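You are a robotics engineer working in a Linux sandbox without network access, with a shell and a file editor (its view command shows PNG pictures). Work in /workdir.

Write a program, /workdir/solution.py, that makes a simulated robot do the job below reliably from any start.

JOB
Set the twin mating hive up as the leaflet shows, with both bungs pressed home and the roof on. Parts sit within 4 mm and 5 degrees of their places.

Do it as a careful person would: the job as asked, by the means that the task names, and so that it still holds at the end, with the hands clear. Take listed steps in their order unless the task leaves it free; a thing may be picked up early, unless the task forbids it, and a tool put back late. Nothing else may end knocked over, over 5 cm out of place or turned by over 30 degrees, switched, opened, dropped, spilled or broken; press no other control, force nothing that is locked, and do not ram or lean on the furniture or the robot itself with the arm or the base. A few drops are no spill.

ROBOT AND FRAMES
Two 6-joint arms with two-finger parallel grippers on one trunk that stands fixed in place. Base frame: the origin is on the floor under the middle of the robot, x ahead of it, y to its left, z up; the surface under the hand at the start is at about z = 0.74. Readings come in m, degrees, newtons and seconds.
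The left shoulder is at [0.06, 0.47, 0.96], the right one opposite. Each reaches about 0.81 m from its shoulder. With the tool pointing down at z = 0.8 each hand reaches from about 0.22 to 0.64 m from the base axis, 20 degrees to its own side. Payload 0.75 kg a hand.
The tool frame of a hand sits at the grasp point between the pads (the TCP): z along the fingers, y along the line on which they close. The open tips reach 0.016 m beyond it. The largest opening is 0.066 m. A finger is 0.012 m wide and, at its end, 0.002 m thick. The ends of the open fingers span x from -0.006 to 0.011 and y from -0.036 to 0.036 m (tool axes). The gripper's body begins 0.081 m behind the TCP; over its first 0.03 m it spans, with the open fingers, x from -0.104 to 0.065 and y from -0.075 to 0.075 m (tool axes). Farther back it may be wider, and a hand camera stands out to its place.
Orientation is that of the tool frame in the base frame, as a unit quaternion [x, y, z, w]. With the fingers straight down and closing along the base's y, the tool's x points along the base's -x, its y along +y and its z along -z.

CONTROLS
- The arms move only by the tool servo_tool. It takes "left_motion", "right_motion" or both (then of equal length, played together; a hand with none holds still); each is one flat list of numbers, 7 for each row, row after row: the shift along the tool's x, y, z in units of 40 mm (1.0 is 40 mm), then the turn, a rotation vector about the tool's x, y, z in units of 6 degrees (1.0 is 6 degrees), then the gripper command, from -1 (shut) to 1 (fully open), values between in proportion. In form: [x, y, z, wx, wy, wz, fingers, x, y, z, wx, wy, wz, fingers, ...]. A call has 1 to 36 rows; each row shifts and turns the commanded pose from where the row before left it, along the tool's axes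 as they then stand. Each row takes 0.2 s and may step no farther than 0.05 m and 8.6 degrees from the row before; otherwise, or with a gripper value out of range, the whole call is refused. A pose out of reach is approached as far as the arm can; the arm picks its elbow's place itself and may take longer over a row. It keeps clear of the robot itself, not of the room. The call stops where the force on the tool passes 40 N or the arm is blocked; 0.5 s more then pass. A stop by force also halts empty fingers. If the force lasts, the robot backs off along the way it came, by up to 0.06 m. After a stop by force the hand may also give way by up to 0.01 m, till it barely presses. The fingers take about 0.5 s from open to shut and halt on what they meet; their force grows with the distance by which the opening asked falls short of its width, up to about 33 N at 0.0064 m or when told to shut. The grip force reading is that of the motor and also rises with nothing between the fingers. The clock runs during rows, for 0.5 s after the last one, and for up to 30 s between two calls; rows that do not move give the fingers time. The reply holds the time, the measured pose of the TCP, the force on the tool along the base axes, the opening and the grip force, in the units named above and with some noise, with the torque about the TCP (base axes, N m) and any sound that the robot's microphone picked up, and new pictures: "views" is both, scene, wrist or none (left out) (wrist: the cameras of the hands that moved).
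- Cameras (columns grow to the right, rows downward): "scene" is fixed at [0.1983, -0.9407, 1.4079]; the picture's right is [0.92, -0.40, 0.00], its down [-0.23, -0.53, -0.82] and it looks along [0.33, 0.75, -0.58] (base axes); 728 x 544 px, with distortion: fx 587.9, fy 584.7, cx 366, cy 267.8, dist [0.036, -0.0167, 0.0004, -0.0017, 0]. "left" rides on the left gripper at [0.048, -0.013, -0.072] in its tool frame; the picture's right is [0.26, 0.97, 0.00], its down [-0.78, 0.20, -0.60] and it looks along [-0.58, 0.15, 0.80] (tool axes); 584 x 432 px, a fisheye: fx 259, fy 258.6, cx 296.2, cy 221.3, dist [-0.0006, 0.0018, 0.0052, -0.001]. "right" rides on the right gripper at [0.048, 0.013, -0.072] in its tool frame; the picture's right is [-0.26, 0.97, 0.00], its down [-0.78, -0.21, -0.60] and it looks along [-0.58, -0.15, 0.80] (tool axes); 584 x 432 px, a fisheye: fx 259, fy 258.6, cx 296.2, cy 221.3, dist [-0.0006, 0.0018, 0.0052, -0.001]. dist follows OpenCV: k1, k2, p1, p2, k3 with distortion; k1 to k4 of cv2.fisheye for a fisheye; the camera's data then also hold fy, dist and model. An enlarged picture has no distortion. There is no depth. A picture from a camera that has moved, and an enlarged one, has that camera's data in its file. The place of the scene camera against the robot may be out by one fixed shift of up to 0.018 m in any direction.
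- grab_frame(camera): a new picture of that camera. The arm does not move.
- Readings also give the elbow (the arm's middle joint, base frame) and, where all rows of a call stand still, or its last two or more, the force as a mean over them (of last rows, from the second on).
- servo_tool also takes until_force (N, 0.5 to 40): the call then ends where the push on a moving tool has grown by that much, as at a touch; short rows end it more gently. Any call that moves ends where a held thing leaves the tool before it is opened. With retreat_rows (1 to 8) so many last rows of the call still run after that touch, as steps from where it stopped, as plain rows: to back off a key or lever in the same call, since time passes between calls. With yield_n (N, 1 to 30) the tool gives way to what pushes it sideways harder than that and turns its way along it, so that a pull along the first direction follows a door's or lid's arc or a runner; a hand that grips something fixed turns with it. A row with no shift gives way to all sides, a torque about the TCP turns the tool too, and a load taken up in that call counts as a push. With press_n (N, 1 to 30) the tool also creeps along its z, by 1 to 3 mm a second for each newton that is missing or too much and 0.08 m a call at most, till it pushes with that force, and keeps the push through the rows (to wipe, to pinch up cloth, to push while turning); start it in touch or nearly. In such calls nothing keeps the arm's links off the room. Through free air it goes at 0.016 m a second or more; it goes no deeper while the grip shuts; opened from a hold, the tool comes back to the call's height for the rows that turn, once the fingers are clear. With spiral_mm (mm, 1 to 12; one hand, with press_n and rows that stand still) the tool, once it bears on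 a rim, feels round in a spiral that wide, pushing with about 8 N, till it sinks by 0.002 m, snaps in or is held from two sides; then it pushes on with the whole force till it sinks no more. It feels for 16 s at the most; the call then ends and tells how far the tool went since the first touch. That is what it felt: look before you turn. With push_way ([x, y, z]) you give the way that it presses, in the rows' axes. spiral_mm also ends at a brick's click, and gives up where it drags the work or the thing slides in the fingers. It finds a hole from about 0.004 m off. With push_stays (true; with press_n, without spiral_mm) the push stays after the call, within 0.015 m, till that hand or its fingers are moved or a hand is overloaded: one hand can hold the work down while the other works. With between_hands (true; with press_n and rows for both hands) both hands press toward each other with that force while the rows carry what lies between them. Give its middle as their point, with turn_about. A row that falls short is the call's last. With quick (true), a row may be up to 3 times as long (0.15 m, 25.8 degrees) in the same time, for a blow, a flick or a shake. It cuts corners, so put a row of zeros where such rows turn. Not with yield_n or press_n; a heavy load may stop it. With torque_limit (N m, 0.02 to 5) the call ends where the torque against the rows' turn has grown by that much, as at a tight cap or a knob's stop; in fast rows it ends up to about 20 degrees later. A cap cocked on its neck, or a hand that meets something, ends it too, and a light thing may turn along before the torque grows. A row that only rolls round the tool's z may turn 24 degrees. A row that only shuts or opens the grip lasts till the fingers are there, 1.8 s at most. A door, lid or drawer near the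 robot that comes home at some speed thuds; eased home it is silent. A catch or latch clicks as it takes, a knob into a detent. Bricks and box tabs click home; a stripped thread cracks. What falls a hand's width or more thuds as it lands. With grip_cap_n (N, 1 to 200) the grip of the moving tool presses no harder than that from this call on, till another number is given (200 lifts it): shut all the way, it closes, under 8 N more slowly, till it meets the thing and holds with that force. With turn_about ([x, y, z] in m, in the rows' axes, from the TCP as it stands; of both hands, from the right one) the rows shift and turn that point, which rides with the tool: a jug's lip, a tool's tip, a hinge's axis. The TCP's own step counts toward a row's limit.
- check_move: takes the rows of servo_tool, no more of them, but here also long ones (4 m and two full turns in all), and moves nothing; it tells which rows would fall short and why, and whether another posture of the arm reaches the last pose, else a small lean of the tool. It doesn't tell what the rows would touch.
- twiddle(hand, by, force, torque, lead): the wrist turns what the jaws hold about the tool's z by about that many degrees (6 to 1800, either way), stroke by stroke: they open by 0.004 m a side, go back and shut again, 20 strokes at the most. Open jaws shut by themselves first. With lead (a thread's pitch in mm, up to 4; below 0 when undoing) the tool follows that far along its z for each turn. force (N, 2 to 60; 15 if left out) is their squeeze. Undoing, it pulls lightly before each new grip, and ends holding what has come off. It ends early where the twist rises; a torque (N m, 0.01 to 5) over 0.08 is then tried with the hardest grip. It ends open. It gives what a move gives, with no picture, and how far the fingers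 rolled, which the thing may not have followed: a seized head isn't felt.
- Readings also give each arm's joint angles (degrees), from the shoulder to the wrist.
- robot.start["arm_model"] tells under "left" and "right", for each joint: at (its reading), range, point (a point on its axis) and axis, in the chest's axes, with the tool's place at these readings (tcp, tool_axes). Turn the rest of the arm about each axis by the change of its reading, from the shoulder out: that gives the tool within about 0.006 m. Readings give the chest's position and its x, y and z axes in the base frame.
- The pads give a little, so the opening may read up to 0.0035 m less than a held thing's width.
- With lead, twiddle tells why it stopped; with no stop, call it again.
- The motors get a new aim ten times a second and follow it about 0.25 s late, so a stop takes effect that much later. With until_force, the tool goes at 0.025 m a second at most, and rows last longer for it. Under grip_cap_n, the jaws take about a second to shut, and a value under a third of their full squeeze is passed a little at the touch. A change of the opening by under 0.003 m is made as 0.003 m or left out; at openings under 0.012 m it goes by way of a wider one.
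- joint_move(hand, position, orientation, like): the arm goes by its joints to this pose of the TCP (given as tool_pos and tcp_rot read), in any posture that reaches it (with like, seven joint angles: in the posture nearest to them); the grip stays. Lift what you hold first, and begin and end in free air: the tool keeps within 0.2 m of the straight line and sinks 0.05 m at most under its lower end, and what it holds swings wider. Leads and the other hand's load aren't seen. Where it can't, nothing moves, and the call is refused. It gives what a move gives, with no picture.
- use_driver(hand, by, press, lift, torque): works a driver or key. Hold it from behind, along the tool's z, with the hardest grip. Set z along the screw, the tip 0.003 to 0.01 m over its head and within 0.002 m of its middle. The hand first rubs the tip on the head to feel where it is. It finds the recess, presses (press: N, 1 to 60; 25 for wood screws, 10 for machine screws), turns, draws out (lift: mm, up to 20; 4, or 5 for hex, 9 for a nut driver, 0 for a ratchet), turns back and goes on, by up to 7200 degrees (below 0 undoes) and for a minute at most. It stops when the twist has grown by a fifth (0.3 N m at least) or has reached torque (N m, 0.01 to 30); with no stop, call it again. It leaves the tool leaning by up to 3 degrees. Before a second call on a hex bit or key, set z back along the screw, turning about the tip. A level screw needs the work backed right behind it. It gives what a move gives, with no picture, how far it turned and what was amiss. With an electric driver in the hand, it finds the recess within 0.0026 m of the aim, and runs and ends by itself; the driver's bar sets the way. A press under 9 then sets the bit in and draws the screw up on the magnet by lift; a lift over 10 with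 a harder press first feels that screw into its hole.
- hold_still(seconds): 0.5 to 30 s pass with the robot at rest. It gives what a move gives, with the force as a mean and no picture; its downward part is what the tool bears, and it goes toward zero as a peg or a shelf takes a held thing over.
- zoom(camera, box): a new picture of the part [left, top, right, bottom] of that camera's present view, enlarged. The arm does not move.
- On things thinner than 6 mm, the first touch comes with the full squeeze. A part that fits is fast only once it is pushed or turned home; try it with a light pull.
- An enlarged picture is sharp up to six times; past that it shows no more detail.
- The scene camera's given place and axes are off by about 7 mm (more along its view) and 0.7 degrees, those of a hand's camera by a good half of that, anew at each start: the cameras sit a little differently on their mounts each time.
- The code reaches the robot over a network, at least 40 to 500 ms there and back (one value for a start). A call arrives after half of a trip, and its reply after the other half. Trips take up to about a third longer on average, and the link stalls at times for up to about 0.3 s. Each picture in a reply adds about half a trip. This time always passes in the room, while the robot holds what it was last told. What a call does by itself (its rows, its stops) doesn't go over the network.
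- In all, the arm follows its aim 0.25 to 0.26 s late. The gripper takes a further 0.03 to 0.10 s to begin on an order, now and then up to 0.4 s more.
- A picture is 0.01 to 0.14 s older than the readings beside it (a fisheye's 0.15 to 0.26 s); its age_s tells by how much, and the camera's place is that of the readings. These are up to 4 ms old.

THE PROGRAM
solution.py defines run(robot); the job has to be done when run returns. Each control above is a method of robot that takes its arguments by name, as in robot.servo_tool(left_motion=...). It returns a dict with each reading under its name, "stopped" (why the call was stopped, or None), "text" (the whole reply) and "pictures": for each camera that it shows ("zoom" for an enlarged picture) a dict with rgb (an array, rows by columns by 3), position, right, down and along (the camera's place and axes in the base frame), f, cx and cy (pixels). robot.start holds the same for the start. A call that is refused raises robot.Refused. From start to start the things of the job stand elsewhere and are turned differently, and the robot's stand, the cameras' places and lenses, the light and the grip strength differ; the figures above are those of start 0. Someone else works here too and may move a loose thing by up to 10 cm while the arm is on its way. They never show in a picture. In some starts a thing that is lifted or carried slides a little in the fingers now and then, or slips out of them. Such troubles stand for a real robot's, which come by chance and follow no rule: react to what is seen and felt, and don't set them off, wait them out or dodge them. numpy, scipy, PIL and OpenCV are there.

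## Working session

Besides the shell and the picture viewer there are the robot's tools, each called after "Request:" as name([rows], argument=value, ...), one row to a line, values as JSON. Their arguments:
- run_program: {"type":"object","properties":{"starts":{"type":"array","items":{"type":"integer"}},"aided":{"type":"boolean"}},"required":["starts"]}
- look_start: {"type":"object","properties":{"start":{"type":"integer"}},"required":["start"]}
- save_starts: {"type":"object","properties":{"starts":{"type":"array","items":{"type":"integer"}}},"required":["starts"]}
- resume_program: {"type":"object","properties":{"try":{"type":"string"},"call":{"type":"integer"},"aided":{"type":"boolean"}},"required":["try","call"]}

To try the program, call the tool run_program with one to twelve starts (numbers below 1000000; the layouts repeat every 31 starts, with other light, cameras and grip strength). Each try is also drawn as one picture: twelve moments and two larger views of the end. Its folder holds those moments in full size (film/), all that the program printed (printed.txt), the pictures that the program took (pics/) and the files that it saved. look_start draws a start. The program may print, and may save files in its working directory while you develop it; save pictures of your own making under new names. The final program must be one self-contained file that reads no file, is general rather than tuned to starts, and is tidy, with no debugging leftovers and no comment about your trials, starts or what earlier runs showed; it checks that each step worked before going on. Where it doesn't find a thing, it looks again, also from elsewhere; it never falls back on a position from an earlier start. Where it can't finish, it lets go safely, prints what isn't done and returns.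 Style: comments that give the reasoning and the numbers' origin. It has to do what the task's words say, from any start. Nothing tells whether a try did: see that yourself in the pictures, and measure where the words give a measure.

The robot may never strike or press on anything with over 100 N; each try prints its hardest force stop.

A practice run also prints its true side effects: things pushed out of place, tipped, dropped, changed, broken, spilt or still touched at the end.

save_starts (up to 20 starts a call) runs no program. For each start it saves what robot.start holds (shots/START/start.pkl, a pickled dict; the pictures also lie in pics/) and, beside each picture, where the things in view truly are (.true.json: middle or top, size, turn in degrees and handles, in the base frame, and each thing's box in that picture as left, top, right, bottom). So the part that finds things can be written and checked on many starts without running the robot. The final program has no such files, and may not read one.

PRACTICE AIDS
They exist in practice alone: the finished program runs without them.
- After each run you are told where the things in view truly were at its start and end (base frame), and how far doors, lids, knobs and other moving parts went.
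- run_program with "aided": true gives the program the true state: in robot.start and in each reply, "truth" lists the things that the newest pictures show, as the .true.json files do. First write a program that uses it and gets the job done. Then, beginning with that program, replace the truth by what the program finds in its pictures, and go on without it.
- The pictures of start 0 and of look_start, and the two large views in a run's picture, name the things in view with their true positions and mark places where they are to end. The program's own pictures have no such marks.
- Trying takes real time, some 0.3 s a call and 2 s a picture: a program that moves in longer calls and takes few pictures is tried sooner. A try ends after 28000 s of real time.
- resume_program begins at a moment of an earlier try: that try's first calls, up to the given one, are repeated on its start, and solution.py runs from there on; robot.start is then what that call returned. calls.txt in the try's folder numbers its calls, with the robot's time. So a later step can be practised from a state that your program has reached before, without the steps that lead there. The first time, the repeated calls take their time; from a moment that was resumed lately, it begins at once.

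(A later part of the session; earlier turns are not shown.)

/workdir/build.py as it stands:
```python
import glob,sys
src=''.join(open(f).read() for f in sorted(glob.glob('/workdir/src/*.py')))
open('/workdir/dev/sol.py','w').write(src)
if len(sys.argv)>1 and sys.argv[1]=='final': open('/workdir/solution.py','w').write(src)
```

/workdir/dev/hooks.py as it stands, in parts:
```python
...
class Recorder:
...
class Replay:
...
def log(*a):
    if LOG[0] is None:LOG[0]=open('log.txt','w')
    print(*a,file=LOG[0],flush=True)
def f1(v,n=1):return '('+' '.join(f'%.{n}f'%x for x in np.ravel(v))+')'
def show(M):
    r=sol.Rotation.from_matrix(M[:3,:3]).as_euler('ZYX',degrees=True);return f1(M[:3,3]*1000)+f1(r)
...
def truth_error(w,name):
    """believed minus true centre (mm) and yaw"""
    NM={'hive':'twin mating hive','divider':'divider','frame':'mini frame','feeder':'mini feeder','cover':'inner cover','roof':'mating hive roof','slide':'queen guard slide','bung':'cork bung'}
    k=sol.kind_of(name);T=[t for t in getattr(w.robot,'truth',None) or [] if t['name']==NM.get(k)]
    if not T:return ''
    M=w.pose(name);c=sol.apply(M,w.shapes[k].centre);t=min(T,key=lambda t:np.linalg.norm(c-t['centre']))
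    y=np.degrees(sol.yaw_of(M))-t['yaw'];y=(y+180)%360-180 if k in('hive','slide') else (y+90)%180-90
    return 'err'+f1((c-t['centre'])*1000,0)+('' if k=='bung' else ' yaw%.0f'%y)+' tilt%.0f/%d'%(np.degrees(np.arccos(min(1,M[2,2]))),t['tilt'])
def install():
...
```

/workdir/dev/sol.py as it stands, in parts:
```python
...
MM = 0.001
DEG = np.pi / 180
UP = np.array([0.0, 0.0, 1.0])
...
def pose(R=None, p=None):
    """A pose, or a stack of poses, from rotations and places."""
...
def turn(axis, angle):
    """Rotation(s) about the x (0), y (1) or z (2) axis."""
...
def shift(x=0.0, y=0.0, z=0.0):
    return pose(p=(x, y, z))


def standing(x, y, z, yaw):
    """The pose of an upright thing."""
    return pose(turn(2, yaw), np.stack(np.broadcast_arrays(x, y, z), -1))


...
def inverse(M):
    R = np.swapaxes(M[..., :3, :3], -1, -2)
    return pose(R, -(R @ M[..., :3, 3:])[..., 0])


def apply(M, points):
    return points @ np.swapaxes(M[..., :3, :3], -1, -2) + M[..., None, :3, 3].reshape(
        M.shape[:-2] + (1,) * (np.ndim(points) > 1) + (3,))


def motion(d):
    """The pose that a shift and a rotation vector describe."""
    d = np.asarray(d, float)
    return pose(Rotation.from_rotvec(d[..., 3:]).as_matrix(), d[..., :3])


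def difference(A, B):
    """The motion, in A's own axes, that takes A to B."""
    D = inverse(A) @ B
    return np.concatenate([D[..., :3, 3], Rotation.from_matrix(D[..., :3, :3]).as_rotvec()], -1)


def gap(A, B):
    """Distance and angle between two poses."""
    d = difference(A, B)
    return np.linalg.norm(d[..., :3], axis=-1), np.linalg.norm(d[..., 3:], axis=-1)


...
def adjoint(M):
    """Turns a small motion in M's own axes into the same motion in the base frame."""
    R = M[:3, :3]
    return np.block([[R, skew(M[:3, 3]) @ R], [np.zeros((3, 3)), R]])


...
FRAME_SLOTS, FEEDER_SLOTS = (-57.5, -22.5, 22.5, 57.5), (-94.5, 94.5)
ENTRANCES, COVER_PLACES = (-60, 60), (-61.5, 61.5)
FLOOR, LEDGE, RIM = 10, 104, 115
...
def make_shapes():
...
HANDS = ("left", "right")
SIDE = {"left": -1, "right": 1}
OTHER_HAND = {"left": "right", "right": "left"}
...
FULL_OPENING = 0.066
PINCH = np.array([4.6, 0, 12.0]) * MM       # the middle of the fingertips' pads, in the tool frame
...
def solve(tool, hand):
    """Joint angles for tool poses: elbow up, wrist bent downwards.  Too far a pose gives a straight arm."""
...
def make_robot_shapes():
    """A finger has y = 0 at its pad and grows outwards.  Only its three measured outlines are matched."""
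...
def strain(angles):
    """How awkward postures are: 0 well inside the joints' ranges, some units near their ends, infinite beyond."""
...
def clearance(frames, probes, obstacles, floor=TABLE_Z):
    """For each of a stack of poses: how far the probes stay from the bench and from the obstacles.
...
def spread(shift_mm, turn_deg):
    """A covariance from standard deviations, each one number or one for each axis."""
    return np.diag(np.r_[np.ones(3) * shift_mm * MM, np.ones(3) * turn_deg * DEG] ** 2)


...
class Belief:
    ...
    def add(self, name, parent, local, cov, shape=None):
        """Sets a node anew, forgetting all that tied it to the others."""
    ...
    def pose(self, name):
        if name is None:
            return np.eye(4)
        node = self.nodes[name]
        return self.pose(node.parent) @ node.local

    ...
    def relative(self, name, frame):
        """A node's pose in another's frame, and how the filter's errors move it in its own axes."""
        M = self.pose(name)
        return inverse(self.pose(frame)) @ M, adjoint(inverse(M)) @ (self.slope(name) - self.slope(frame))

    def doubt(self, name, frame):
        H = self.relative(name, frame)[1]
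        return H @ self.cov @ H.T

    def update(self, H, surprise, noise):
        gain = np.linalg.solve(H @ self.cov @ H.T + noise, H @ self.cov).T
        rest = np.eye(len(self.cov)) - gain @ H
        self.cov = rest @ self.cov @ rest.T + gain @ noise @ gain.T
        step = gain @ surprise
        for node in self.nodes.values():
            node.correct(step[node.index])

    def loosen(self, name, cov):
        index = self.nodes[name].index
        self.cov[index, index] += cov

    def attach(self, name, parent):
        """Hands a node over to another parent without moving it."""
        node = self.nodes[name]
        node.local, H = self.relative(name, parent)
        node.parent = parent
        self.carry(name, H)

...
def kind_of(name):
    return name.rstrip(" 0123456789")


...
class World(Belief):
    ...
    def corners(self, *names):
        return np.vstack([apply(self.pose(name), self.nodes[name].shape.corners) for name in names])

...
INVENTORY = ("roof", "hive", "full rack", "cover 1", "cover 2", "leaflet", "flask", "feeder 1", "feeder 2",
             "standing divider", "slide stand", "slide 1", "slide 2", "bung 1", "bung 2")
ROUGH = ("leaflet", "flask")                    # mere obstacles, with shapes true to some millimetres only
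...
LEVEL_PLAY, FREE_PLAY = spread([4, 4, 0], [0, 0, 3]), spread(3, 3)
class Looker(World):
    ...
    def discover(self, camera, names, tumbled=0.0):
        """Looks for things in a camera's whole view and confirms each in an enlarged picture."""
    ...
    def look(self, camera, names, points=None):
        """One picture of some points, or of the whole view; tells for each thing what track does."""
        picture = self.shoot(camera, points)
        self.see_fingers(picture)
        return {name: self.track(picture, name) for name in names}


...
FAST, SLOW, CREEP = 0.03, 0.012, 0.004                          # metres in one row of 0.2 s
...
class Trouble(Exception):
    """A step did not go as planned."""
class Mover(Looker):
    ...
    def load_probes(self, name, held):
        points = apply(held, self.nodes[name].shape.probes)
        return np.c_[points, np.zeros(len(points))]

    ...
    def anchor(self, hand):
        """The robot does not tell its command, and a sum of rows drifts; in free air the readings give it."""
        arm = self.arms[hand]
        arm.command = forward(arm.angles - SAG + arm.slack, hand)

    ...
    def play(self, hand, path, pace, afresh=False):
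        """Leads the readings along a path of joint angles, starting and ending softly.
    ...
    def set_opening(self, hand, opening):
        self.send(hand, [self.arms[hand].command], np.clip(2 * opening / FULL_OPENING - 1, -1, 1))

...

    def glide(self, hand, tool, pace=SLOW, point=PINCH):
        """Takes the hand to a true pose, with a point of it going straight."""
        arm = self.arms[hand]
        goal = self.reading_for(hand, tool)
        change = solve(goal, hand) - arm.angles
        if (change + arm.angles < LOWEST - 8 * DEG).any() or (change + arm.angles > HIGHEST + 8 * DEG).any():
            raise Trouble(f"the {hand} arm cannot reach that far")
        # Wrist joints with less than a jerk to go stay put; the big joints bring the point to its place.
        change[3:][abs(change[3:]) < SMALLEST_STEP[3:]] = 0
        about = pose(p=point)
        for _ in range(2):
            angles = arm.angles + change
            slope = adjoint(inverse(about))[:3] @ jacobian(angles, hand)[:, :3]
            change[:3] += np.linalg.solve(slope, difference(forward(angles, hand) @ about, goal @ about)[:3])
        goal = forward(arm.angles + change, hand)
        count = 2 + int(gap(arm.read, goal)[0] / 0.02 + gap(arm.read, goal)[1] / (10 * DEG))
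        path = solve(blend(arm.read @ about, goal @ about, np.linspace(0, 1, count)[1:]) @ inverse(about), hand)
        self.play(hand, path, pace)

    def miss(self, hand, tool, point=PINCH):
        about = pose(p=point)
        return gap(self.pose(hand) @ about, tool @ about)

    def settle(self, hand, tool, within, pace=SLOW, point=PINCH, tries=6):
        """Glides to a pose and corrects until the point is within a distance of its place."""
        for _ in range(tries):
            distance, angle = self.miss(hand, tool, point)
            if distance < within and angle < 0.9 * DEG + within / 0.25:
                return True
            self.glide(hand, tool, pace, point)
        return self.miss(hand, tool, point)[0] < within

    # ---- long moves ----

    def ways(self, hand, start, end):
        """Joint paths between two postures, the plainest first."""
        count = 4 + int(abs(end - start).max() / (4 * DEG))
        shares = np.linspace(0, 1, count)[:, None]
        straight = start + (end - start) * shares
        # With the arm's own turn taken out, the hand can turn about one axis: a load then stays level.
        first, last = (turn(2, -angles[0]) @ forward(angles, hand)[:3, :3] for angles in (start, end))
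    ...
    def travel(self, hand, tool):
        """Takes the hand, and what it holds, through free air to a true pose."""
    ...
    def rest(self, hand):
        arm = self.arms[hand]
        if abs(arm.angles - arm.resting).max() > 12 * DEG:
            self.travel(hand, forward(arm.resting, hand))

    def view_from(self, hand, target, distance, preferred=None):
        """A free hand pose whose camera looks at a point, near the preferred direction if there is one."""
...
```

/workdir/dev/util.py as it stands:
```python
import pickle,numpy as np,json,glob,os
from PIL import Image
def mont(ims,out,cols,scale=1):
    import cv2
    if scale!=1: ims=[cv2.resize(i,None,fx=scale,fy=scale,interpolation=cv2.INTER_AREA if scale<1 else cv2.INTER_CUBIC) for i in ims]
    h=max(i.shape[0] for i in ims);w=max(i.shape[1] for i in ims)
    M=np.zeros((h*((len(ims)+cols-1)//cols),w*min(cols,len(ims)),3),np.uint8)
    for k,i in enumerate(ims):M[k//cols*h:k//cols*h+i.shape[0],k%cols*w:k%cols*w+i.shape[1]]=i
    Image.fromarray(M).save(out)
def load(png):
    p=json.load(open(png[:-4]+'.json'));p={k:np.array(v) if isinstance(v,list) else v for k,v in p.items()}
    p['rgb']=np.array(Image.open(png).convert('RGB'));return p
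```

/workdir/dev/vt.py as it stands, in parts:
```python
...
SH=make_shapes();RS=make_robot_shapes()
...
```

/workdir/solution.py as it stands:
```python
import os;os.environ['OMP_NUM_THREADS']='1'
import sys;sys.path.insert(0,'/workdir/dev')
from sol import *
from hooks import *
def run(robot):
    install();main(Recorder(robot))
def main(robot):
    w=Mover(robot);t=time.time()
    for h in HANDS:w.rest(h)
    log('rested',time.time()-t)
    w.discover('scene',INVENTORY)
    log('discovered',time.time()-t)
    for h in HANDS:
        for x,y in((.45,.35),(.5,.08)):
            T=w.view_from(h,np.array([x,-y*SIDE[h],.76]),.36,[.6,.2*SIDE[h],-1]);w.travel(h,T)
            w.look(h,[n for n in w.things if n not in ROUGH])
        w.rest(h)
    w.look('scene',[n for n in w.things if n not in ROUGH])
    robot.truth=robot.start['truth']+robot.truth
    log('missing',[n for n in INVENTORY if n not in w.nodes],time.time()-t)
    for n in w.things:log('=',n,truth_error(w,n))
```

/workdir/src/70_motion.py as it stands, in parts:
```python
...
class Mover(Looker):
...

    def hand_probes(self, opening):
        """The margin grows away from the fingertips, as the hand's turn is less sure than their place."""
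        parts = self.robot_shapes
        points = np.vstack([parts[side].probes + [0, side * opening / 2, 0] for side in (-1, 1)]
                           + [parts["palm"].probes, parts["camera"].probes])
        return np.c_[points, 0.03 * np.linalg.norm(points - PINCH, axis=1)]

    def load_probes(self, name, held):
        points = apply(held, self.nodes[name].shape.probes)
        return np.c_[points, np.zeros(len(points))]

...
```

View /workdir/start0/pics/000_scene.png

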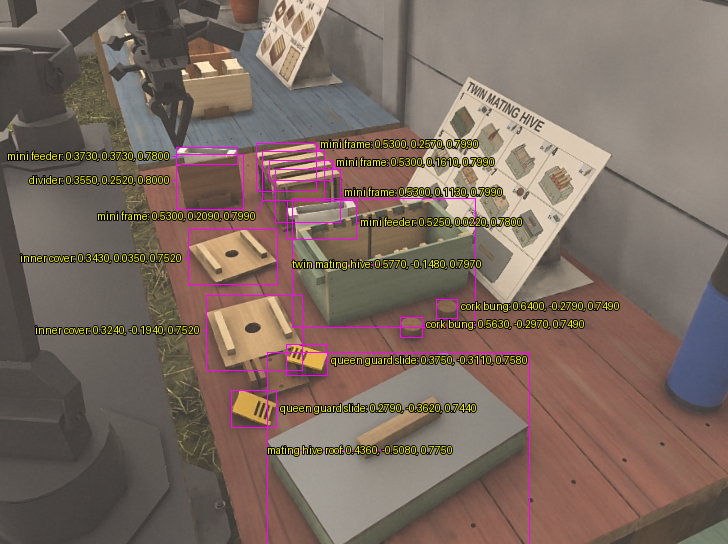

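```bash
cd /workdir; ls dev v | head -100; cat dev/vt.py
```

```text
dev:
__pycache__
dims.py
f1.py
f2.py
f3.py
fing.py
hooks.py
j1.py
j2.py
j3.py
kin0.py
planes.py
replay.py
sol.py
t1.pkl
t1.py
t10.py
t11.py
t12.py
t2.py
t3.pkl
t3.py
t4.py
t5.py
t6.py
t7.py
t8.py
t8b.txt
t9.py
util.py
views.pkl
vt.py

v:
a.png
b.png
"""dev helpers for vision tests"""
import sys;sys.path.insert(0,'/workdir/dev')
import pickle,time
from sol import *
import sol
from util import mont
np.set_printoptions(precision=2,suppress=True,linewidth=170)
SH=make_shapes();RS=make_robot_shapes()
NM={'twin mating hive':'hive','divider':'divider','mini frame':'frame','mini feeder':'feeder','inner cover':'cover','mating hive roof':'roof','queen guard slide':'slide','cork bung':'bung'}
def true_things(truth,fixed=True):
    o=[]
    for t in truth:
        k=NM.get(t['name'])
        if not k: continue
        c=np.array(t['centre'],float);R=turn(2,t['yaw']*DEG)
        if k=='slide':
            R=R@turn(0,t['tilt']*DEG);o.append((k,pose(R,c-R@[0,-.012,.0275])));continue
        c[2]=t['foot_top_z'][0]
        if k=='hive':c+=R@[0,.01,0]
        o.append((k,pose(R,c)))
        if k=='divider' and fixed:
            o+=[('divider stand',pose(p=c-[0,0,.008])),('rack',pose(p=c+[.175,-.067,-.008])),('slide stand',pose(p=c+[-.025,-.557,-.008]))]
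    return o
def given(p): return pose(Rotation.from_matrix(np.array([p['right'],p['down'],p['along']]).T).as_matrix(),p['position'])
def angles_of(r,h):
    q=np.radians(r[h+'_joint angles']);s=SIDE[h];return np.array([s*q[0],q[1],q[3],s*q[4],q[5],s*q[6]])
def fingers(T,w): return [(RS[s],T@shift(y=s*w/2)) for s in(-1,1)]
def draw(pic,ms,sc=1):
    im=cv2.resize(np.clip(pic.rgb*1.25,0,255).astype(np.uint8),None,fx=sc,fy=sc,interpolation=cv2.INTER_CUBIC)
    for m in ms:
        if not m.count:continue
        o=m.outline;px=o.pixels+o.across*(o.slopes@difference(o.seen,m.seen))[:,None]
        for p,s in zip(px,m.scores):
            x,y=np.rint((p+.5)*sc-.5).astype(int);im[y:y+2,x:x+2]=(0,255,255) if s>-.5 else (255,0,255)
    return im
def crop(v,shape,M,others=(),size=430,lines=True,pad=1.15):
    """crop of view v round a shape with its visible edges"""
    pic=Picture(v['data'],v['cam']);seen=inverse(v['V'])@M;px=pic.project(apply(seen,shape.corners))
    c=(px.min(0)+px.max(0))/2;r=np.ptp(px,axis=0).max()/2*pad;k=size/2/r
    A=np.array([[k,0,size/2-k*c[0]],[0,k,size/2-k*c[1]]]);im=cv2.warpAffine(v['data']['rgb'],A,(size,size),flags=cv2.INTER_CUBIC)
    im=np.clip((im.astype(float)-30)*1.45,0,255).astype(np.uint8)
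    if lines:
        P=apply(seen,shape.points);u=pic.project(P);bodies=[(shape,M)]+list(others)
        d=np.max([trace(bodies,v['V'],pic.rays(u+e))[0] for e in([.02,.01],[-.02,-.01],[.01,-.02],[-.01,.02])],0)
        u=np.rint(u[d>P[:,2]-.0004]@A[:,:2].T+A[:,2]).astype(int);u=u[((u>=0)&(u<size)).all(1)];im[u[:,1],u[:,0]]=(0,255,255)
    return im
def best_views(VIEWS,kind,shape,n=4,need=.9,offset=np.eye(4),spreadout=True):
    c=[]
    for v in VIEWS:
        pic=None
        for name,M in v['things'].items():
            if kind_of(name)!=kind:continue
            M=M@offset;X=apply(inverse(v['V'])@M,shape.corners);d=v['data'];u=X[:,:2]/X[:,2:]*d['f']+[d['cx'],d['cy']]
            if (X[:,2]<.02).any() or ((u>0)&(u<d['rgb'].shape[1::-1])).all(1).mean()<need:continue
            oth=[b for T,w in v['hands'].values() for b in fingers(T,w)]+[(SH[kind_of(m)],Y) for m,Y in v['things'].items() if kind_of(m) in('hive','roof') and m!=name]
            if (trace(oth,v['V'],X/X[:,2:])[0]<X[:,2]-.02).mean()>1-need+.15:continue
            c.append((d['f']/X[:,2].mean(),unit(inverse(inverse(v['V'])@M)[:3,3]),v,M))
    out=[]
    for s,dirn,v,M in sorted(c,key=lambda x:-x[0]):
        if all(dirn@o[0]<.93 for o in out):out.append((dirn,v,M))
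    return [(v,M) for _,v,M in out[:n]]
class Fake: pass
def shot(s):
    """start, truth and the undistorted scene picture"""
    import json
    r=pickle.load(open(f'/workdir/shots/{s}/start.pkl','rb'));seen={}
    for c in('scene','left','right'):
        for t in json.load(open(f'/workdir/shots/{s}/pics/000_{c}.true.json'))['things']:seen[t['name'],tuple(t['centre'])]=t
    p=r['pictures']['scene'];K=np.array([[p['f'],0,p['cx']-.5],[0,p['fy'],p['cy']-.5],[0,0,1]]);K2=K.copy();K2[1,1]=p['f']
    return r,list(seen.values()),dict(rgb=cv2.undistort(p['rgb'],K,np.array(p['dist']),None,K2),f=p['f'],cx=p['cx'],cy=p['cy'])
NA='BENCH GREEN WOOD BROWN CORK WAX WHITE YELLOW SLATE METAL DARK OTHER BLUE'.split()
```

```bash
cd /workdir && cat > src/35_grips.py <<'EOF'


# ---------------------------------------------------------------------------------------------
# The ways to hold each thing, and the places where the things belong.
# ---------------------------------------------------------------------------------------------

def hand_probes(parts, opening):
    """Points on the hand with their margins, which grow away from the fingertips: its turn is less sure than their place."""
    points = np.vstack([parts[side].probes + [0, side * opening / 2, 0] for side in (-1, 1)]
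                       + [parts["palm"].probes, parts["camera"].probes])
    return np.c_[points, 0.03 * np.linalg.norm(points - PINCH, axis=1)]


def row_of(xs, ys, zs):
    return list(itertools.product(xs, ys, zs))


def both_signs(*values):
    return sorted({sign * value for value in values for sign in (-1, 1)})


X_AXIS, Y_AXIS, Z_AXIS = np.eye(3)
# For each kind: pinch points, closing axis and width (mm), and whether the hold is fit for setting
# the thing in its place.  The other holds serve to pick it up and hand it over.
PINCHES = {
    "divider": [(row_of(both_signs(0, 18, 36), [0], [96]), Y_AXIS, 6, True),
                (row_of(both_signs(52), [0], [45, 75]) + row_of(both_signs(0, 36), [0], [10]), Y_AXIS, 6, False)],
    "feeder": [(row_of(both_signs(0, 15, 30, 40), [0], [75.5]), Y_AXIS, 32, True),
               (row_of(both_signs(42), [0], [20, 45]), Y_AXIS, 32, False),
               (row_of(both_signs(60), both_signs(8), [76.5]), Z_AXIS, 7, False)],
    "frame": [(row_of(both_signs(0, 14, 28, 38), [0], [86.5]), Y_AXIS, 22, True),
              (row_of(both_signs(49), [0], [20, 55]), Y_AXIS, 18, False),
              (row_of(both_signs(59), both_signs(5), [86.5]) + row_of([0], both_signs(7.5), [86.5]), Z_AXIS, 7, False)],
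    "slide": [([(0, -14, 47)], X_AXIS, 12, True),
              (row_of([0], [-1.5], [14, 30, 46]), X_AXIS, 40, False),
              (row_of(both_signs(15), [-1.5], [31, 46]), Y_AXIS, 3, False),
              ([(0, -16, 46)], Z_AXIS, 18, False)],
    "cover": [(row_of(both_signs(46), both_signs(0, 20, 38), [17.5]), X_AXIS, 12, True)],
    "bung": [([(0, 0, 13.5)], turn(2, angle * DEG) @ X_AXIS, 35, True) for angle in range(0, 180, 15)],
    "roof": [(row_of(both_signs(0, 15), [0], [57]), Y_AXIS, 20, True)],
    "hive": [(row_of(both_signs(20, 55, 90), both_signs(66), [92]), Y_AXIS, 12, True),
             (row_of(both_signs(128), both_signs(0, 35), [105]), X_AXIS, 12, True)],
}


class Grips:
    """All holds of one kind of thing, as tool poses in the thing's frame."""

    def __init__(self, kind, shape, parts):
        tools, widths, fit = [], [], []
        for pinches, axis, width, for_setting in PINCHES[kind]:
            down = -Z_AXIS if axis[2] == 0 else X_AXIS
            frames = [np.array([np.cross(y, down), y, down]).T @ turn(1, np.arange(0, 360, 7.5) * DEG) for y in (axis, -axis)]
            found = (pose(np.vstack(frames), np.array(pinches)[:, None] * MM) @ pose(p=-PINCH)).reshape(-1, 4, 4)
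            # The open hand must get there without touching the thing itself.
            probes = hand_probes(parts, (width + 5) * MM)
            found = found[np.minimum(*(clearance(found @ shift(z=-back), probes, [(shape, np.eye(4))], -np.inf)
                                       for back in (0, 0.02))) > 0]
            tools += list(found)
            widths += [width * MM] * len(found)
            fit += [for_setting] * len(found)
        self.tools, self.widths, self.fit = np.array(tools), np.array(widths), np.array(fit)
        # A thing turns in the fingers the more easily the farther to one side its weight hangs.
        self.costs = np.linalg.norm((apply(self.tools, PINCH) - shape.centre)[:, :2], axis=1) / 0.04


def seat(x, y, z, yaw_deg):
    return standing(x * MM, y * MM, z * MM, yaw_deg * DEG)


# Each part's places in the hive's frame, in the leaflet's order.
SEATS = {
    "divider": [seat(0, 0, FLOOR, 90)],
    "feeder": [seat(x, 0, LEDGE - 73, 90) for x in FEEDER_SLOTS],
    "frame": [seat(x, 0, LEDGE - 83, 90) for x in FRAME_SLOTS],
    "slide": [seat(x, -72.5, FLOOR, 0) for x in ENTRANCES],
    "cover": [seat(x, 0, RIM - 4.5, 0) for x in COVER_PLACES],
    "bung": [seat(x, 0, RIM - 0.5, 0) for x in COVER_PLACES],
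    "roof": [seat(0, 0, 100, 0)],
}
# How far over its seat a part is clear of the hive.
HOVER = {"divider": 0.118, "feeder": 0.097, "frame": 0.107, "slide": 0.042, "cover": 0.03, "bung": 0.03, "roof": 0.05}


def likenesses(kind):
    """The turns after which a thing looks the same."""
    count = {"slide": 1, "hive": 1, "bung": 24}.get(kind, 2)
    return standing(0, 0, 0, np.arange(count) * 2 * np.pi / count)
EOF
python - <<'EOF'
import re
s=open('/workdir/src/70_motion.py').read()
a=s.index('    def hand_probes(self, opening):');b=s.index('    def load_probes')
s=s[:a]+'    def hand_probes(self, opening):\n        return hand_probes(self.robot_shapes, opening)\n\n'+s[b:]
open('/workdir/src/70_motion.py','w').write(s)
EOF
python build.py
cat > dev/m1.py <<'EOF'
import sys;sys.path.insert(0,'/workdir/dev')
from vt import *
t=time.time()
G={k:Grips(k,SH[k],RS) for k in PINCHES}
print({k:(len(g.tools),g.fit.sum()) for k,g in G.items()},time.time()-t)
obs=[(SH['hive'],np.eye(4))];T={}
for k,seats in SEATS.items():
    for i,S in enumerate(seats):
        g=G[k];oth=[(SH[k],X) for X in seats if X is not S]
        tools=S@g.tools[g.fit];w=g.widths[g.fit][0]
        up=shift(z=.003 if k in('frame','feeder') else 0)
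        room=np.minimum(clearance(up@tools,hand_probes(RS,w+.002),obs+oth,0),clearance(up@tools@shift(z=-.03),hand_probes(RS,w+.006),obs+oth,0))
        ok=room>-.002
        tl=np.degrees(np.arccos(-tools[ok][:,2,2]))
        print(k,i,ok.sum(),'tilts',tl.min().round(),tl.max().round(),'best room',(room.max()*1000).round(1))
        T[k,i]=(np.stack([tools[ok],shift(z=HOVER[k])@tools[ok],tools[ok]@shift(z=-.04)]),g.costs[g.fit][ok])
    obs+=[(SH[k],S) for S in seats]
pickle.dump(T,open('/workdir/dev/m1.pkl','wb'))
EOF
OMP_NUM_THREADS=1 python dev/m1.py
```

```text
{'divider': (708, np.int64(284)), 'feeder': (984, np.int64(522)), 'frame': (1070, np.int64(484)), 'slide': (636, np.int64(52)), 'cover': (368, np.int64(368)), 'bung': (288, np.int64(288)), 'roof': (80, np.int64(80)), 'hive': (292, np.int64(292))} 0.3120086193084717
divider 0 150 tilts 0.0 67.0 best room 22.4
feeder 0 192 tilts 0.0 53.0 best room 5.7
feeder 1 192 tilts 0.0 53.0 best room 5.7
frame 0 222 tilts 0.0 67.0 best room 6.5
frame 1 222 tilts 0.0 67.0 best room 5.1
frame 2 222 tilts 0.0 67.0 best room 5.1
frame 3 222 tilts 0.0 67.0 best room 6.5
slide 0 19 tilts 0.0 83.0 best room 10.3
slide 1 19 tilts 0.0 83.0 best room 10.3
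cover 0 348 tilts 0.0 75.0 best room 11.7
cover 1 348 tilts 0.0 75.0 best room 11.7
bung 0 66 tilts 0.0 75.0 best room 3.6
bung 1 66 tilts 0.0 75.0 best room 3.6
roof 0 80 tilts 0.0 53.0 best room 19.9
```

```bash
cd /workdir && cat > dev/m2.py <<'EOF'
import sys;sys.path.insert(0,'/workdir/dev')
from vt import *
T=pickle.load(open('/workdir/dev/m1.pkl','rb'))
def cost(H,key,h):
    tools,c=T[key];return (strain(solve(H@tools,h)).max(0)+c*.5).min()
xs=np.arange(.40,.67,.03);ys=np.arange(.2,-.21,-.05)
for yaws in((-60,-90,-120,-150),(180,150,120,90),(-30,0,30,60)):
  print('   yaw',*['%-24d'%y for y in yaws],' (x from .40 step .03; 1st: any hand; 2nd: frames+divider by left)')
  for y in ys:
    line='%5.2f '%y
    for yaw in yaws:
        a=b=''
        for x in xs:
            H=standing(x,y,.74,yaw*DEG);C={k:[cost(H,k,h) for h in HANDS] for k in T}
            m=max(min(v) for v in C.values());m2=max(m,max(v[0] for k,v in C.items() if k[0] in('frame','divider')))
            a+=str(int(m)) if m<9 else '.';b+=str(int(m2)) if m2<9 else '.'
        line+='  '+a+' '+b+'  |  '
    print(line)
EOF
OMP_NUM_THREADS=1 python dev/m2.py
```

```text
   yaw -60                      -90                      -120                     -150                      (x from .40 step .03; 1st: any hand; 2nd: frames+divider by left)
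 0.20   000002.... 000002....  |    00000000.. 00000000..  |    000001.... 000001....  |    000000000. 000000000.  |  
 0.15   0000013... 000002....  |    00000000.. 00000000..  |    00000..... 00000.....  |    00000000.. 00000000..  |  
 0.10   0000003... 001.......  |    00000002.. 00000002..  |    000001.... 000001....  |    000000.... 000000....  |  
 0.05   000000023. ..........  |    0000000... 0000001...  |    0000000... 0000000...  |    00000003.. 00000003..  |  
 0.00   000000002. ..........  |    000000.... 00012.....  |    000000002. 000000002.  |    00000003.. 00000003..  |  
-0.05   0000000... ..........  |    0000000... ..........  |    000000023. 000000123.  |    0000002... 0000002...  |  
-0.10   000001.... ..........  |    00000002.. ..........  |    0000003... 000012....  |    000002.... 000002....  |  
-0.15   00000..... ..........  |    00000000.. ..........  |    0000013... 12........  |    0001...... 0001......  |  
-0.20   000001.... ..........  |    00000000.. ..........  |    000002.... ..........  |    003....... 1.........  |  
   yaw 180                      150                      120                      90                        (x from .40 step .03; 1st: any hand; 2nd: frames+divider by left)
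 0.20   00000..... 00000.....  |    003....... 003.......  |    001....... 001.......  |    00........ 00........  |  
 0.15   00001..... 00001.....  |    000....... 000.......  |    01........ 01........  |    0......... 0.........  |  
 0.10   00001..... 00001.....  |    004....... 00........  |    2......... 2.........  |    .......... ..........  |  
 0.05   0001...... 0001......  |    03........ 03........  |    .......... ..........  |    .......... ..........  |  
 0.00   000....... 000.......  |    3......... 4.........  |    .......... ..........  |    .......... ..........  |  
-0.05   0001...... 0001......  |    .......... ..........  |    .......... ..........  |    .......... ..........  |  
-0.10   001....... 002.......  |    .......... ..........  |    .......... ..........  |    .......... ..........  |  
-0.15   01........ 13........  |    0......... ..........  |    0......... ..........  |    0......... ..........  |  
-0.20   002....... ..........  |    00........ ..........  |    001....... ..........  |    00........ ..........  |  
   yaw -30                      0                        30                       60                        (x from .40 step .03; 1st: any hand; 2nd: frames+divider by left)
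 0.20   003....... 003.......  |    002....... 002.......  |    00........ 00........  |    001....... 001.......  |  
 0.15   0001...... 000.......  |    01........ 01........  |    0......... 0.........  |    0......... 0.........  |  
 0.10   000002.... 00........  |    001....... 001.......  |    .......... ..........  |    .......... ..........  |  
 0.05   0000002... 03........  |    0001...... 0001......  |    .......... ..........  |    .......... ..........  |  
 0.00   00000003.. 4.........  |    000....... 000.......  |    3......... 3.........  |    .......... ..........  |  
-0.05   00000003.. ..........  |    0001...... 0001......  |    03........ 03........  |    .......... ..........  |  
-0.10   000000.... ..........  |    00001..... 002.......  |    004....... 004.......  |    2......... 2.........  |  
-0.15   00000000.. ..........  |    00001..... 13........  |    000....... 000.......  |    01........ 12........  |  
-0.20   000000000. ..........  |    00000..... ..........  |    003....... 1.........  |    001....... ..........  |  
```

```bash
cd /workdir && python - <<'EOF'
s=open('/workdir/src/70_motion.py').read()
a=s.index('    def miss(self');b=s.index('    # ---- long moves ----')
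s=s[:a]+'''    def miss(self, hand, tool, point=PINCH):
        """How far a point of the hand lies off its place, in the base's axes, and the hand's turn off its own."""
        now = self.pose(hand)
        return apply(now, point) - apply(tool, point), gap(now, tool)[1]

    def settle(self, hand, tool, within, pace=SLOW, point=PINCH, tries=6, height=2.5 * MM):
        """Glides to a pose and corrects until the point is within a distance of its place.

        The shoulder's wide band of friction makes the height coarser than the rest, so a height
        that is near enough is left alone.
        """
        for attempt in range(tries + 1):
            off, angle = self.miss(hand, tool, point)
            if np.linalg.norm(off[:2]) < within and abs(off[2]) < height and angle < 0.6 * DEG + within / 0.25:
                return True
            if attempt < tries:
                self.glide(hand, shift(z=off[2] * (abs(off[2]) < 0.7 * height)) @ tool, pace, point)
        return False

'''+s[b:]
s=s.replace("def glide(self, hand, tool, pace=SLOW, point=PINCH):","def glide(self, hand, tool, pace=SLOW, point=PINCH, afresh=False):")
s=s.replace("        self.play(hand, path, pace)\n","        self.play(hand, path, pace, afresh)\n")
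open('/workdir/src/70_motion.py','w').write(s)
EOF
cat > src/80_handling.py <<'EOF'


# ---------------------------------------------------------------------------------------------
# Taking hold of things, letting go of them, and passing them from hand to hand.
# ---------------------------------------------------------------------------------------------

BACK_OFF = 0.05             # a hand comes and goes this far along its fingers
SQUEEZE = 0.0035            # the opening may read this much less than a held thing's width


class Handler(Mover):
    def __init__(self, robot):
        super().__init__(robot)
        self.grips = {kind: Grips(kind, self.shapes[kind], self.robot_shapes) for kind in PINCHES}

    # ---- rating holds ----

    def reach_cost(self, hand, *tools):
        """The strain of passing through several stacks of tool poses, one after the other."""
        angles = np.array([solve(stack, hand) for stack in tools])
        swing = abs(angles - angles[0]).max((0, -1))
        return strain(angles).max(0) + np.where(swing < 60 * DEG, (swing / (40 * DEG)) ** 2, np.inf)

    def room_for(self, tools, opening, obstacles):
        """The hand's least clearance on its way to these poses."""
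        probes = self.hand_probes(opening)
        return np.min([clearance(tools @ shift(z=-back), probes, obstacles) for back in (0, 0.02, BACK_OFF)], axis=0)

    def rate(self, hand, name, M, lift, tools, widths, leeway):
        """The cost of each hold while the thing lies at M, and on its straight way up from there."""
        tools = M @ tools
        cost = self.reach_cost(hand, tools, shift(z=lift) @ tools, tools @ shift(z=-BACK_OFF))
        obstacles = self.obstacles(name)
        for width in np.unique(widths[np.isfinite(cost)]):
            some = np.flatnonzero(np.isfinite(cost) & (widths == width))
            room = self.room_for(tools[some], width + leeway, obstacles)
            cost[some] += np.where(room > -2 * MM, (np.maximum(6 * MM - room, 0) / (4 * MM)) ** 2, np.inf)
        # The hand's camera sees most from above.
        return cost + 0.5 * (1 - tools[:, 2, 0]) + 0.7 * (1 + tools[:, 2, 2])

    def lift_for(self, name):
        """How far a thing has to rise to be free of all round it."""
        lifts = np.array([0.025, 0.04, 0.06, 0.08, 0.1, 0.12])
        probes = self.load_probes(name, np.eye(4))
        room = clearance(pose(p=np.outer(lifts, UP)) @ self.pose(name), probes, self.obstacles(name))
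        return lifts[np.argmax(room > min(0.012, room.max() - MM))]

    def taking_costs(self, hand, name):
        grips = self.grips[kind_of(name)]
        return grips.costs + self.rate(hand, name, self.pose(name), self.lift_for(name), grips.tools, grips.widths, 0.01)

    # ---- one hand ----

    def inspect(self, hand, name, *more):
        """Looks through the hand's camera at a thing, and at others if they show."""
        if self.look(hand, [*more, name])[name] is False:
            raise Trouble(f"the {name} is not where it was")

    def reach_for(self, hand, name, grip):
        """Brings the open fingers round a thing, correcting by what the hand's camera shows."""
        grips = self.grips[kind_of(name)]
        tool, width = grips.tools[grip], grips.widths[grip]
        # The fingers open as far as leaves equal room inside and outside of them.
        openings = np.minimum(width + np.array([0.026, 0.02, 0.015, 0.01]), FULL_OPENING)
        rooms = [min(self.room_for(self.pose(name) @ tool, opening, self.obstacles(name)), (opening - width) / 2)
                 for opening in openings]
        self.set_opening(hand, openings[np.argmax(rooms)])
        self.travel(hand, self.pose(name) @ tool @ shift(z=-BACK_OFF))
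        self.inspect(hand, name, *self.neighbours(name))
        self.glide(hand, self.pose(name) @ tool @ shift(z=-0.02))
        self.inspect(hand, name)
        self.settle(hand, self.pose(name) @ tool @ shift(z=-0.02), 1.5 * MM)
        self.glide(hand, self.pose(name) @ tool, CREEP)
        self.settle(hand, self.pose(name) @ tool, 1.2 * MM, CREEP, tries=2, height=1.5 * MM)

    def neighbours(self, name):
        middle = self.pose(name)[:3, 3]
        return [other for other in self.things if other not in (name, *ROUGH)
                and np.linalg.norm(self.pose(other)[:3, 3] - middle) < 0.08 + self.nodes[other].shape.radius]

    def grip(self, hand, name, grip):
        """Shuts the fingers on a thing; it then lies centred between them and flat against their pads."""
        arm, grips = self.arms[hand], self.grips[kind_of(name)]
        tool, width = grips.tools[grip], grips.widths[grip]
        off = difference(inverse(tool) @ pose(p=apply(tool, PINCH)), inverse(self.pose(hand)) @ self.pose(name) @ pose(p=apply(tool, PINCH)))
        self.set_opening(hand, 0)
        if not width - SQUEEZE - 1.5 * MM < arm.opening < width + 3 * MM:
            raise Trouble(f"the {hand} hand missed the {name}")
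        about = pose(p=PINCH)
        off = difference(about, inverse(self.pose(hand)) @ self.pose(name) @ tool @ about) * [1, 0, 1, 0, 1, 0]
        held = about @ motion(off) @ inverse(about) @ inverse(tool)
        own = adjoint(inverse(held) @ about)
        self.add(name, hand, held, own @ spread([1.5, 0.5, 1.5], [2, 2.5, 2]) @ own.T, self.nodes[name].shape)
        self.nodes[name].play = own @ spread([3, 0.3, 3], [1.5, 5, 1.5]) @ own.T
        arm.load, arm.width = name, width

    def take(self, hand, name, grip):
        lift = self.lift_for(name)
        self.reach_for(hand, name, grip)
        self.grip(hand, name, grip)
        self.glide(hand, shift(z=lift) @ self.pose(hand))
        self.check_load(hand)

    def check_load(self, hand):
        arm = self.arms[hand]
        if arm.opening < arm.width - SQUEEZE - 1.5 * MM:
            raise Trouble(f"the {arm.load} slipped out of the {hand} hand")
        self.inspect(hand, arm.load)

    def let_go(self, hand, parent=None, leeway=0.009):
        """Opens the fingers a little and draws them back along themselves."""
        arm = self.arms[hand]
        name, arm.load = arm.load, None
        self.attach(name, parent)
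        self.loosen(name, spread(1.5, 1.5))
        self.nodes[name].play = FREE_PLAY
        self.set_opening(hand, arm.width + leeway)
        self.glide(hand, self.pose(hand) @ shift(z=-0.02), CREEP)
        self.glide(hand, self.pose(hand) @ shift(z=0.02 - BACK_OFF), afresh=True)
        self.anchor(hand)
EOF
sed -i '/^        off = difference(inverse(tool) @ pose(p=apply(tool, PINCH))/d' src/80_handling.py
cat > src/85_fitting.py <<'EOF'


# ---------------------------------------------------------------------------------------------
# Setting the parts into the hive.
# ---------------------------------------------------------------------------------------------

# For each kind: the heights over its seat at which it is lined up, with the point of it that has
# to meet its mark there and the error allowed; and the height at which it is let go (mm).
STAGES = {
    "divider": ([(110, 0, 0.5)], 2),
    "feeder": ([(94, 0, 2), (16, 76, 0.5)], 2),
    "frame": ([(104, 0, 2), (16, 86, 0.5)], 3),
    "slide": ([(38, 0, 0.5)], 0),
    "cover": ([(12, 0, 0.7)], -1),
    "bung": ([(12, 0, 0.5)], -1),
    "roof": ([(42, 0, 1)], -1),
}


class Fitter(Handler):
    def setting_costs(self, hand, name, seats, tools, widths):
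        """For each hold the cost of its best seat, and that seat."""
        kind = kind_of(name)
        seats = np.array([seat @ turned for seat in seats for turned in likenesses(kind)])
        raised = shift(z=max(STAGES[kind][1], 0) * MM)
        costs = np.array([self.rate(hand, name, self.pose("hive") @ raised @ seat, HOVER[kind], tools, widths, 0.003)
                          for seat in seats])
        return costs.min(0), seats[costs.argmin(0)]

    def off_seat(self, name, seat):
        """A part's shift and turn off a seat, in the hive's axes."""
        M = self.relative(name, "hive")[0]
        return M[:3, 3] - seat[:3, 3], Rotation.from_matrix(M[:3, :3] @ seat[:3, :3].T).as_rotvec()

    def watch(self, hand, name):
        """Looks at a held part and the hive together, through the hand's camera and the scene's."""
        self.look(hand, ["hive", name])
        self.look("scene", ["hive", name], self.corners(name))

    def set_in(self, hand, name, seat):
        kind = kind_of(name)

        def aim(height):
            return self.pose("hive") @ shift(z=height) @ seat @ inverse(self.nodes[name].local)

        self.travel(hand, aim(HOVER[kind] + 0.005))
        self.check_load(hand)
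        stages, last = STAGES[kind]
        for height, level, within in stages:
            for attempt in range(4):
                self.watch(hand, name)
                point = apply(self.nodes[name].local, level * MM * UP)
                if attempt and self.settle(hand, aim(height * MM), 1.3 * within * MM, point=point, tries=0):
                    break
                self.settle(hand, aim(height * MM), within * MM, point=point)
        self.glide(hand, aim(last * MM), CREEP, point)
        self.watch(hand, name)
        self.let_go(hand, "hive")
        self.watch(hand, name)

    def bring(self, name, seats):
        grips, plans = self.grips[kind_of(name)], []
        for hand in HANDS:
            taking = self.taking_costs(hand, name)
            some = np.flatnonzero(np.isfinite(taking) & grips.fit)
            if len(some):
                setting, chosen = self.setting_costs(hand, name, seats, grips.tools[some], grips.widths[some])
                best = np.argmin(taking[some] + setting)
                plans.append((taking[some][best] + setting[best], hand, some[best], chosen[best]))
        cost, hand, grip, seat = min(plans, key=lambda plan: plan[0], default=(np.inf, None, None, None))
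        if not np.isfinite(cost):
            raise Trouble(f"no way to bring the {name}")
        self.rest(OTHER_HAND[hand])
        self.take(hand, name, grip)
        self.set_in(hand, name, seat)
        return seat

    def survey(self):
        for hand in HANDS:
            self.rest(hand)
        self.discover("scene", INVENTORY)
        for hand in HANDS:
            for x, y in ((0.45, 0.35), (0.5, 0.08)):
                self.travel(hand, self.view_from(hand, np.array([x, -y * SIDE[hand], 0.76]), 0.36, [0.6, 0.2 * SIDE[hand], -1]))
                self.look(hand, [name for name in self.things if name not in ROUGH])
                missing = [name for name in INVENTORY if name not in self.nodes]
                if missing:
                    self.discover(hand, missing)
            self.rest(hand)
EOF
cat >> dev/hooks.py <<'EOF'

# ---- step logging and checkpoints
def trace_call(cls,name,before=None,after=None):
    f=getattr(cls,name)
    def g(s,*a,**k):
        if before:log(before(s,*a,**k))
        r=f(s,*a,**k)
        if after:log(after(s,r,*a,**k))
        return r
    setattr(cls,name,g)
def seat_off(w,name):
    k=sol.kind_of(name)
    if k not in sol.SEATS or 'hive' not in w.things:return ''
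    o=min((w.off_seat(name,S@L) for S in sol.SEATS[k] for L in sol.likenesses(k)),key=lambda o:np.linalg.norm(o[0][:2])+.05*np.linalg.norm(o[1]))
    sd=np.sqrt(np.diag(w.doubt(name,'hive')))
    return 'off'+f1(o[0]*1000)+f1(np.degrees(o[1]))+' sd'+f1(sd[:3]*1000)+f1(np.degrees(sd[3:]))
def checkpoint(w,tag):
    r=w.robot;w.robot=None;keep={k:w.__dict__.pop(k) for k in('shapes','robot_shapes','grips','_m') if k in w.__dict__}
    sh={n:x.shape for n,x in w.nodes.items()};ids={id(v):('s',k) for k,v in keep['shapes'].items()}|{id(v):('r',k) for k,v in keep['robot_shapes'].items()}
    for x in w.nodes.values():x.shape=ids.get(id(x.shape))
    os.makedirs('cp',exist_ok=True);pickle.dump(w,open(f'cp/{r.n+r.base}.pkl','wb'))
    for n,x in w.nodes.items():x.shape=sh[n]
    w.robot=r;w.__dict__.update(keep);log(f'CHECKPOINT {r.n+r.base} {tag}')
def restore(path,robot):
    w=pickle.load(open(path,'rb'));w.robot=robot;w.shapes=sol.make_shapes();w.robot_shapes=sol.make_robot_shapes()
    w.grips={k:sol.Grips(k,w.shapes[k],w.robot_shapes) for k in sol.PINCHES}
    for x in w.nodes.values():
        if x.shape:x.shape=(w.shapes if x.shape[0]=='s' else w.robot_shapes)[x.shape[1]]
    return w
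Recorder.base=0;Replay.base=0
def install2():
    M=sol.Mover;H=sol.Handler;F=sol.Fitter
    def tl(s,h):
        a=s.arms[h];return 'q'+f1(np.degrees(a.angles),0)+' F'+f1(a.force,0)+' w%.1f'%(a.opening*1000)
    def ms(s,h,tool,point=sol.PINCH):
        o,a=s.miss(h,tool,point);return 'miss'+f1(o*1000)+' %.1f'%np.degrees(a)
    trace_call(M,'travel',after=lambda s,r,h,tool,*a,**k:f'  travel #{s.robot.n} {h} '+ms(s,h,tool)+' '+tl(s,h))
    trace_call(M,'glide',after=lambda s,r,h,tool,pace=0,point=sol.PINCH,*a,**k:f'    glide #{s.robot.n} '+ms(s,h,tool,point)+' F'+f1(s.arms[h].force,0))
    trace_call(H,'reach_for',before=lambda s,h,n,g:f'REACH {h} {n} pinch'+f1(sol.apply(s.grips[sol.kind_of(n)].tools[g],sol.PINCH)*1000,0)+' tilt%.0f'%np.degrees(np.arccos(-(s.pose(n)@s.grips[sol.kind_of(n)].tools[g])[2,2]))+' '+truth_error(s,n))
    trace_call(H,'grip',after=lambda s,r,h,n,g:f' GRIP #{s.robot.n} {n} '+tl(s,h))
    trace_call(H,'let_go',before=lambda s,h,*a,**k:f' LETGO #{s.robot.n} '+tl(s,h))
    trace_call(F,'watch',after=lambda s,r,h,n,*a:f'  watch #{s.robot.n} {n} '+seat_off(s,n))
EOF
cat > solution.py <<'EOF'
import os;os.environ['OMP_NUM_THREADS']='1'
import sys;sys.path.insert(0,'/workdir/dev')
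from sol import *
from hooks import *
def run(robot):
    install();install2();main(Recorder(robot))
def main(robot):
    w=Fitter(robot);t=time.time()
    w.survey()
    log('missing',[n for n in INVENTORY if n not in w.nodes],time.time()-t)
    for kind in ('divider','feeder','frame','cover'):
        seats=list(SEATS[kind])
        for name in [n for n in w.things if kind_of(n)==kind]:
            checkpoint(w,name)
            try:
                S=w.bring(name,seats)
                seats=[X for X in seats if np.linalg.norm(X[:3,3]-S[:3,3])>.001]
                log('DONE',name,seat_off(w,name),time.time()-t)
            except Trouble as e:
                log('TROUBLE',e)
                if any(a.load for a in w.arms.values()):return
EOF
python build.py
```

```text
(no output)
```

Request:
run_program(starts=[10], aided=true)

```text
start 10: the program ran to its end; ended at 640 s after 345 calls; force stops 0; side effects: none; picture: runs/014_start10/film.png
truly, at the start (base frame, m): twin mating hive middle [0.555, 0.061, 0.797], turned -91.0 degrees; divider middle [0.405, 0.402, 0.8], turned 0.0 degrees; mini frame middle [0.58, 0.407, 0.799], turned 0.0 degrees; mini frame middle [0.58, 0.359, 0.799], turned 0.0 degrees; mini frame middle [0.58, 0.311, 0.799], turned 0.0 degrees; mini frame middle [0.58, 0.263, 0.799], turned 0.0 degrees; mini feeder middle [0.359, 0.268, 0.78], turned 2.0 degrees; queen guard slide middle [0.291, -0.173, 0.744], turned 171.0 degrees; inner cover middle [0.368, 0.154, 0.752], turned 1.0 degrees; mini feeder middle [0.392, 0.346, 0.78], turned 5.0 degrees; queen guard slide middle [0.317, -0.248, 0.744], turned -162.0 degrees; inner cover middle [0.384, -0.012, 0.752], turned -2.0 degrees; mating hive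 roof middle [0.583, -0.369, 0.775], turned 53.0 degrees; cork bung middle [0.699, 0.157, 0.749], turned 94.0 degrees; cork bung middle [0.583, -0.156, 0.749], turned -6.0 degrees
truly, at the end (base frame, m): twin mating hive middle [0.558, 0.059, 0.797], turned -91.0 degrees; divider middle [0.567, 0.059, 0.802], turned 179.0 degrees; mini frame middle [0.567, 0.0, 0.804], turned -1.0 degrees; mini frame middle [0.568, 0.035, 0.804], turned -1.0 degrees; mini frame middle [0.569, 0.083, 0.804], turned -1.0 degrees; mini frame middle [0.569, 0.118, 0.804], turned -1.0 degrees; mini feeder middle [0.569, 0.155, 0.809], turned 179.0 degrees; queen guard slide middle [0.291, -0.173, 0.744], turned 171.0 degrees; inner cover middle [0.567, -0.005, 0.862], turned -91.0 degrees; mini feeder middle [0.392, 0.346, 0.78], turned 5.0 degrees; queen guard slide middle [0.317, -0.248, 0.744], turned -162.0 degrees; inner cover middle [0.568, 0.119, 0.864], turned 90.0 degrees; mating hive roof middle [0.583, -0.369, 0.775], turned 53.0 degrees; cork bung middle [0.699, 0.157, 0.749], turned 94.0 degrees; cork bung middle [0.583, -0.156, 0.749], turned -6.0 degrees; leaflet middle [0.871, -0.045, 0.873], turned -85.0 degrees
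```

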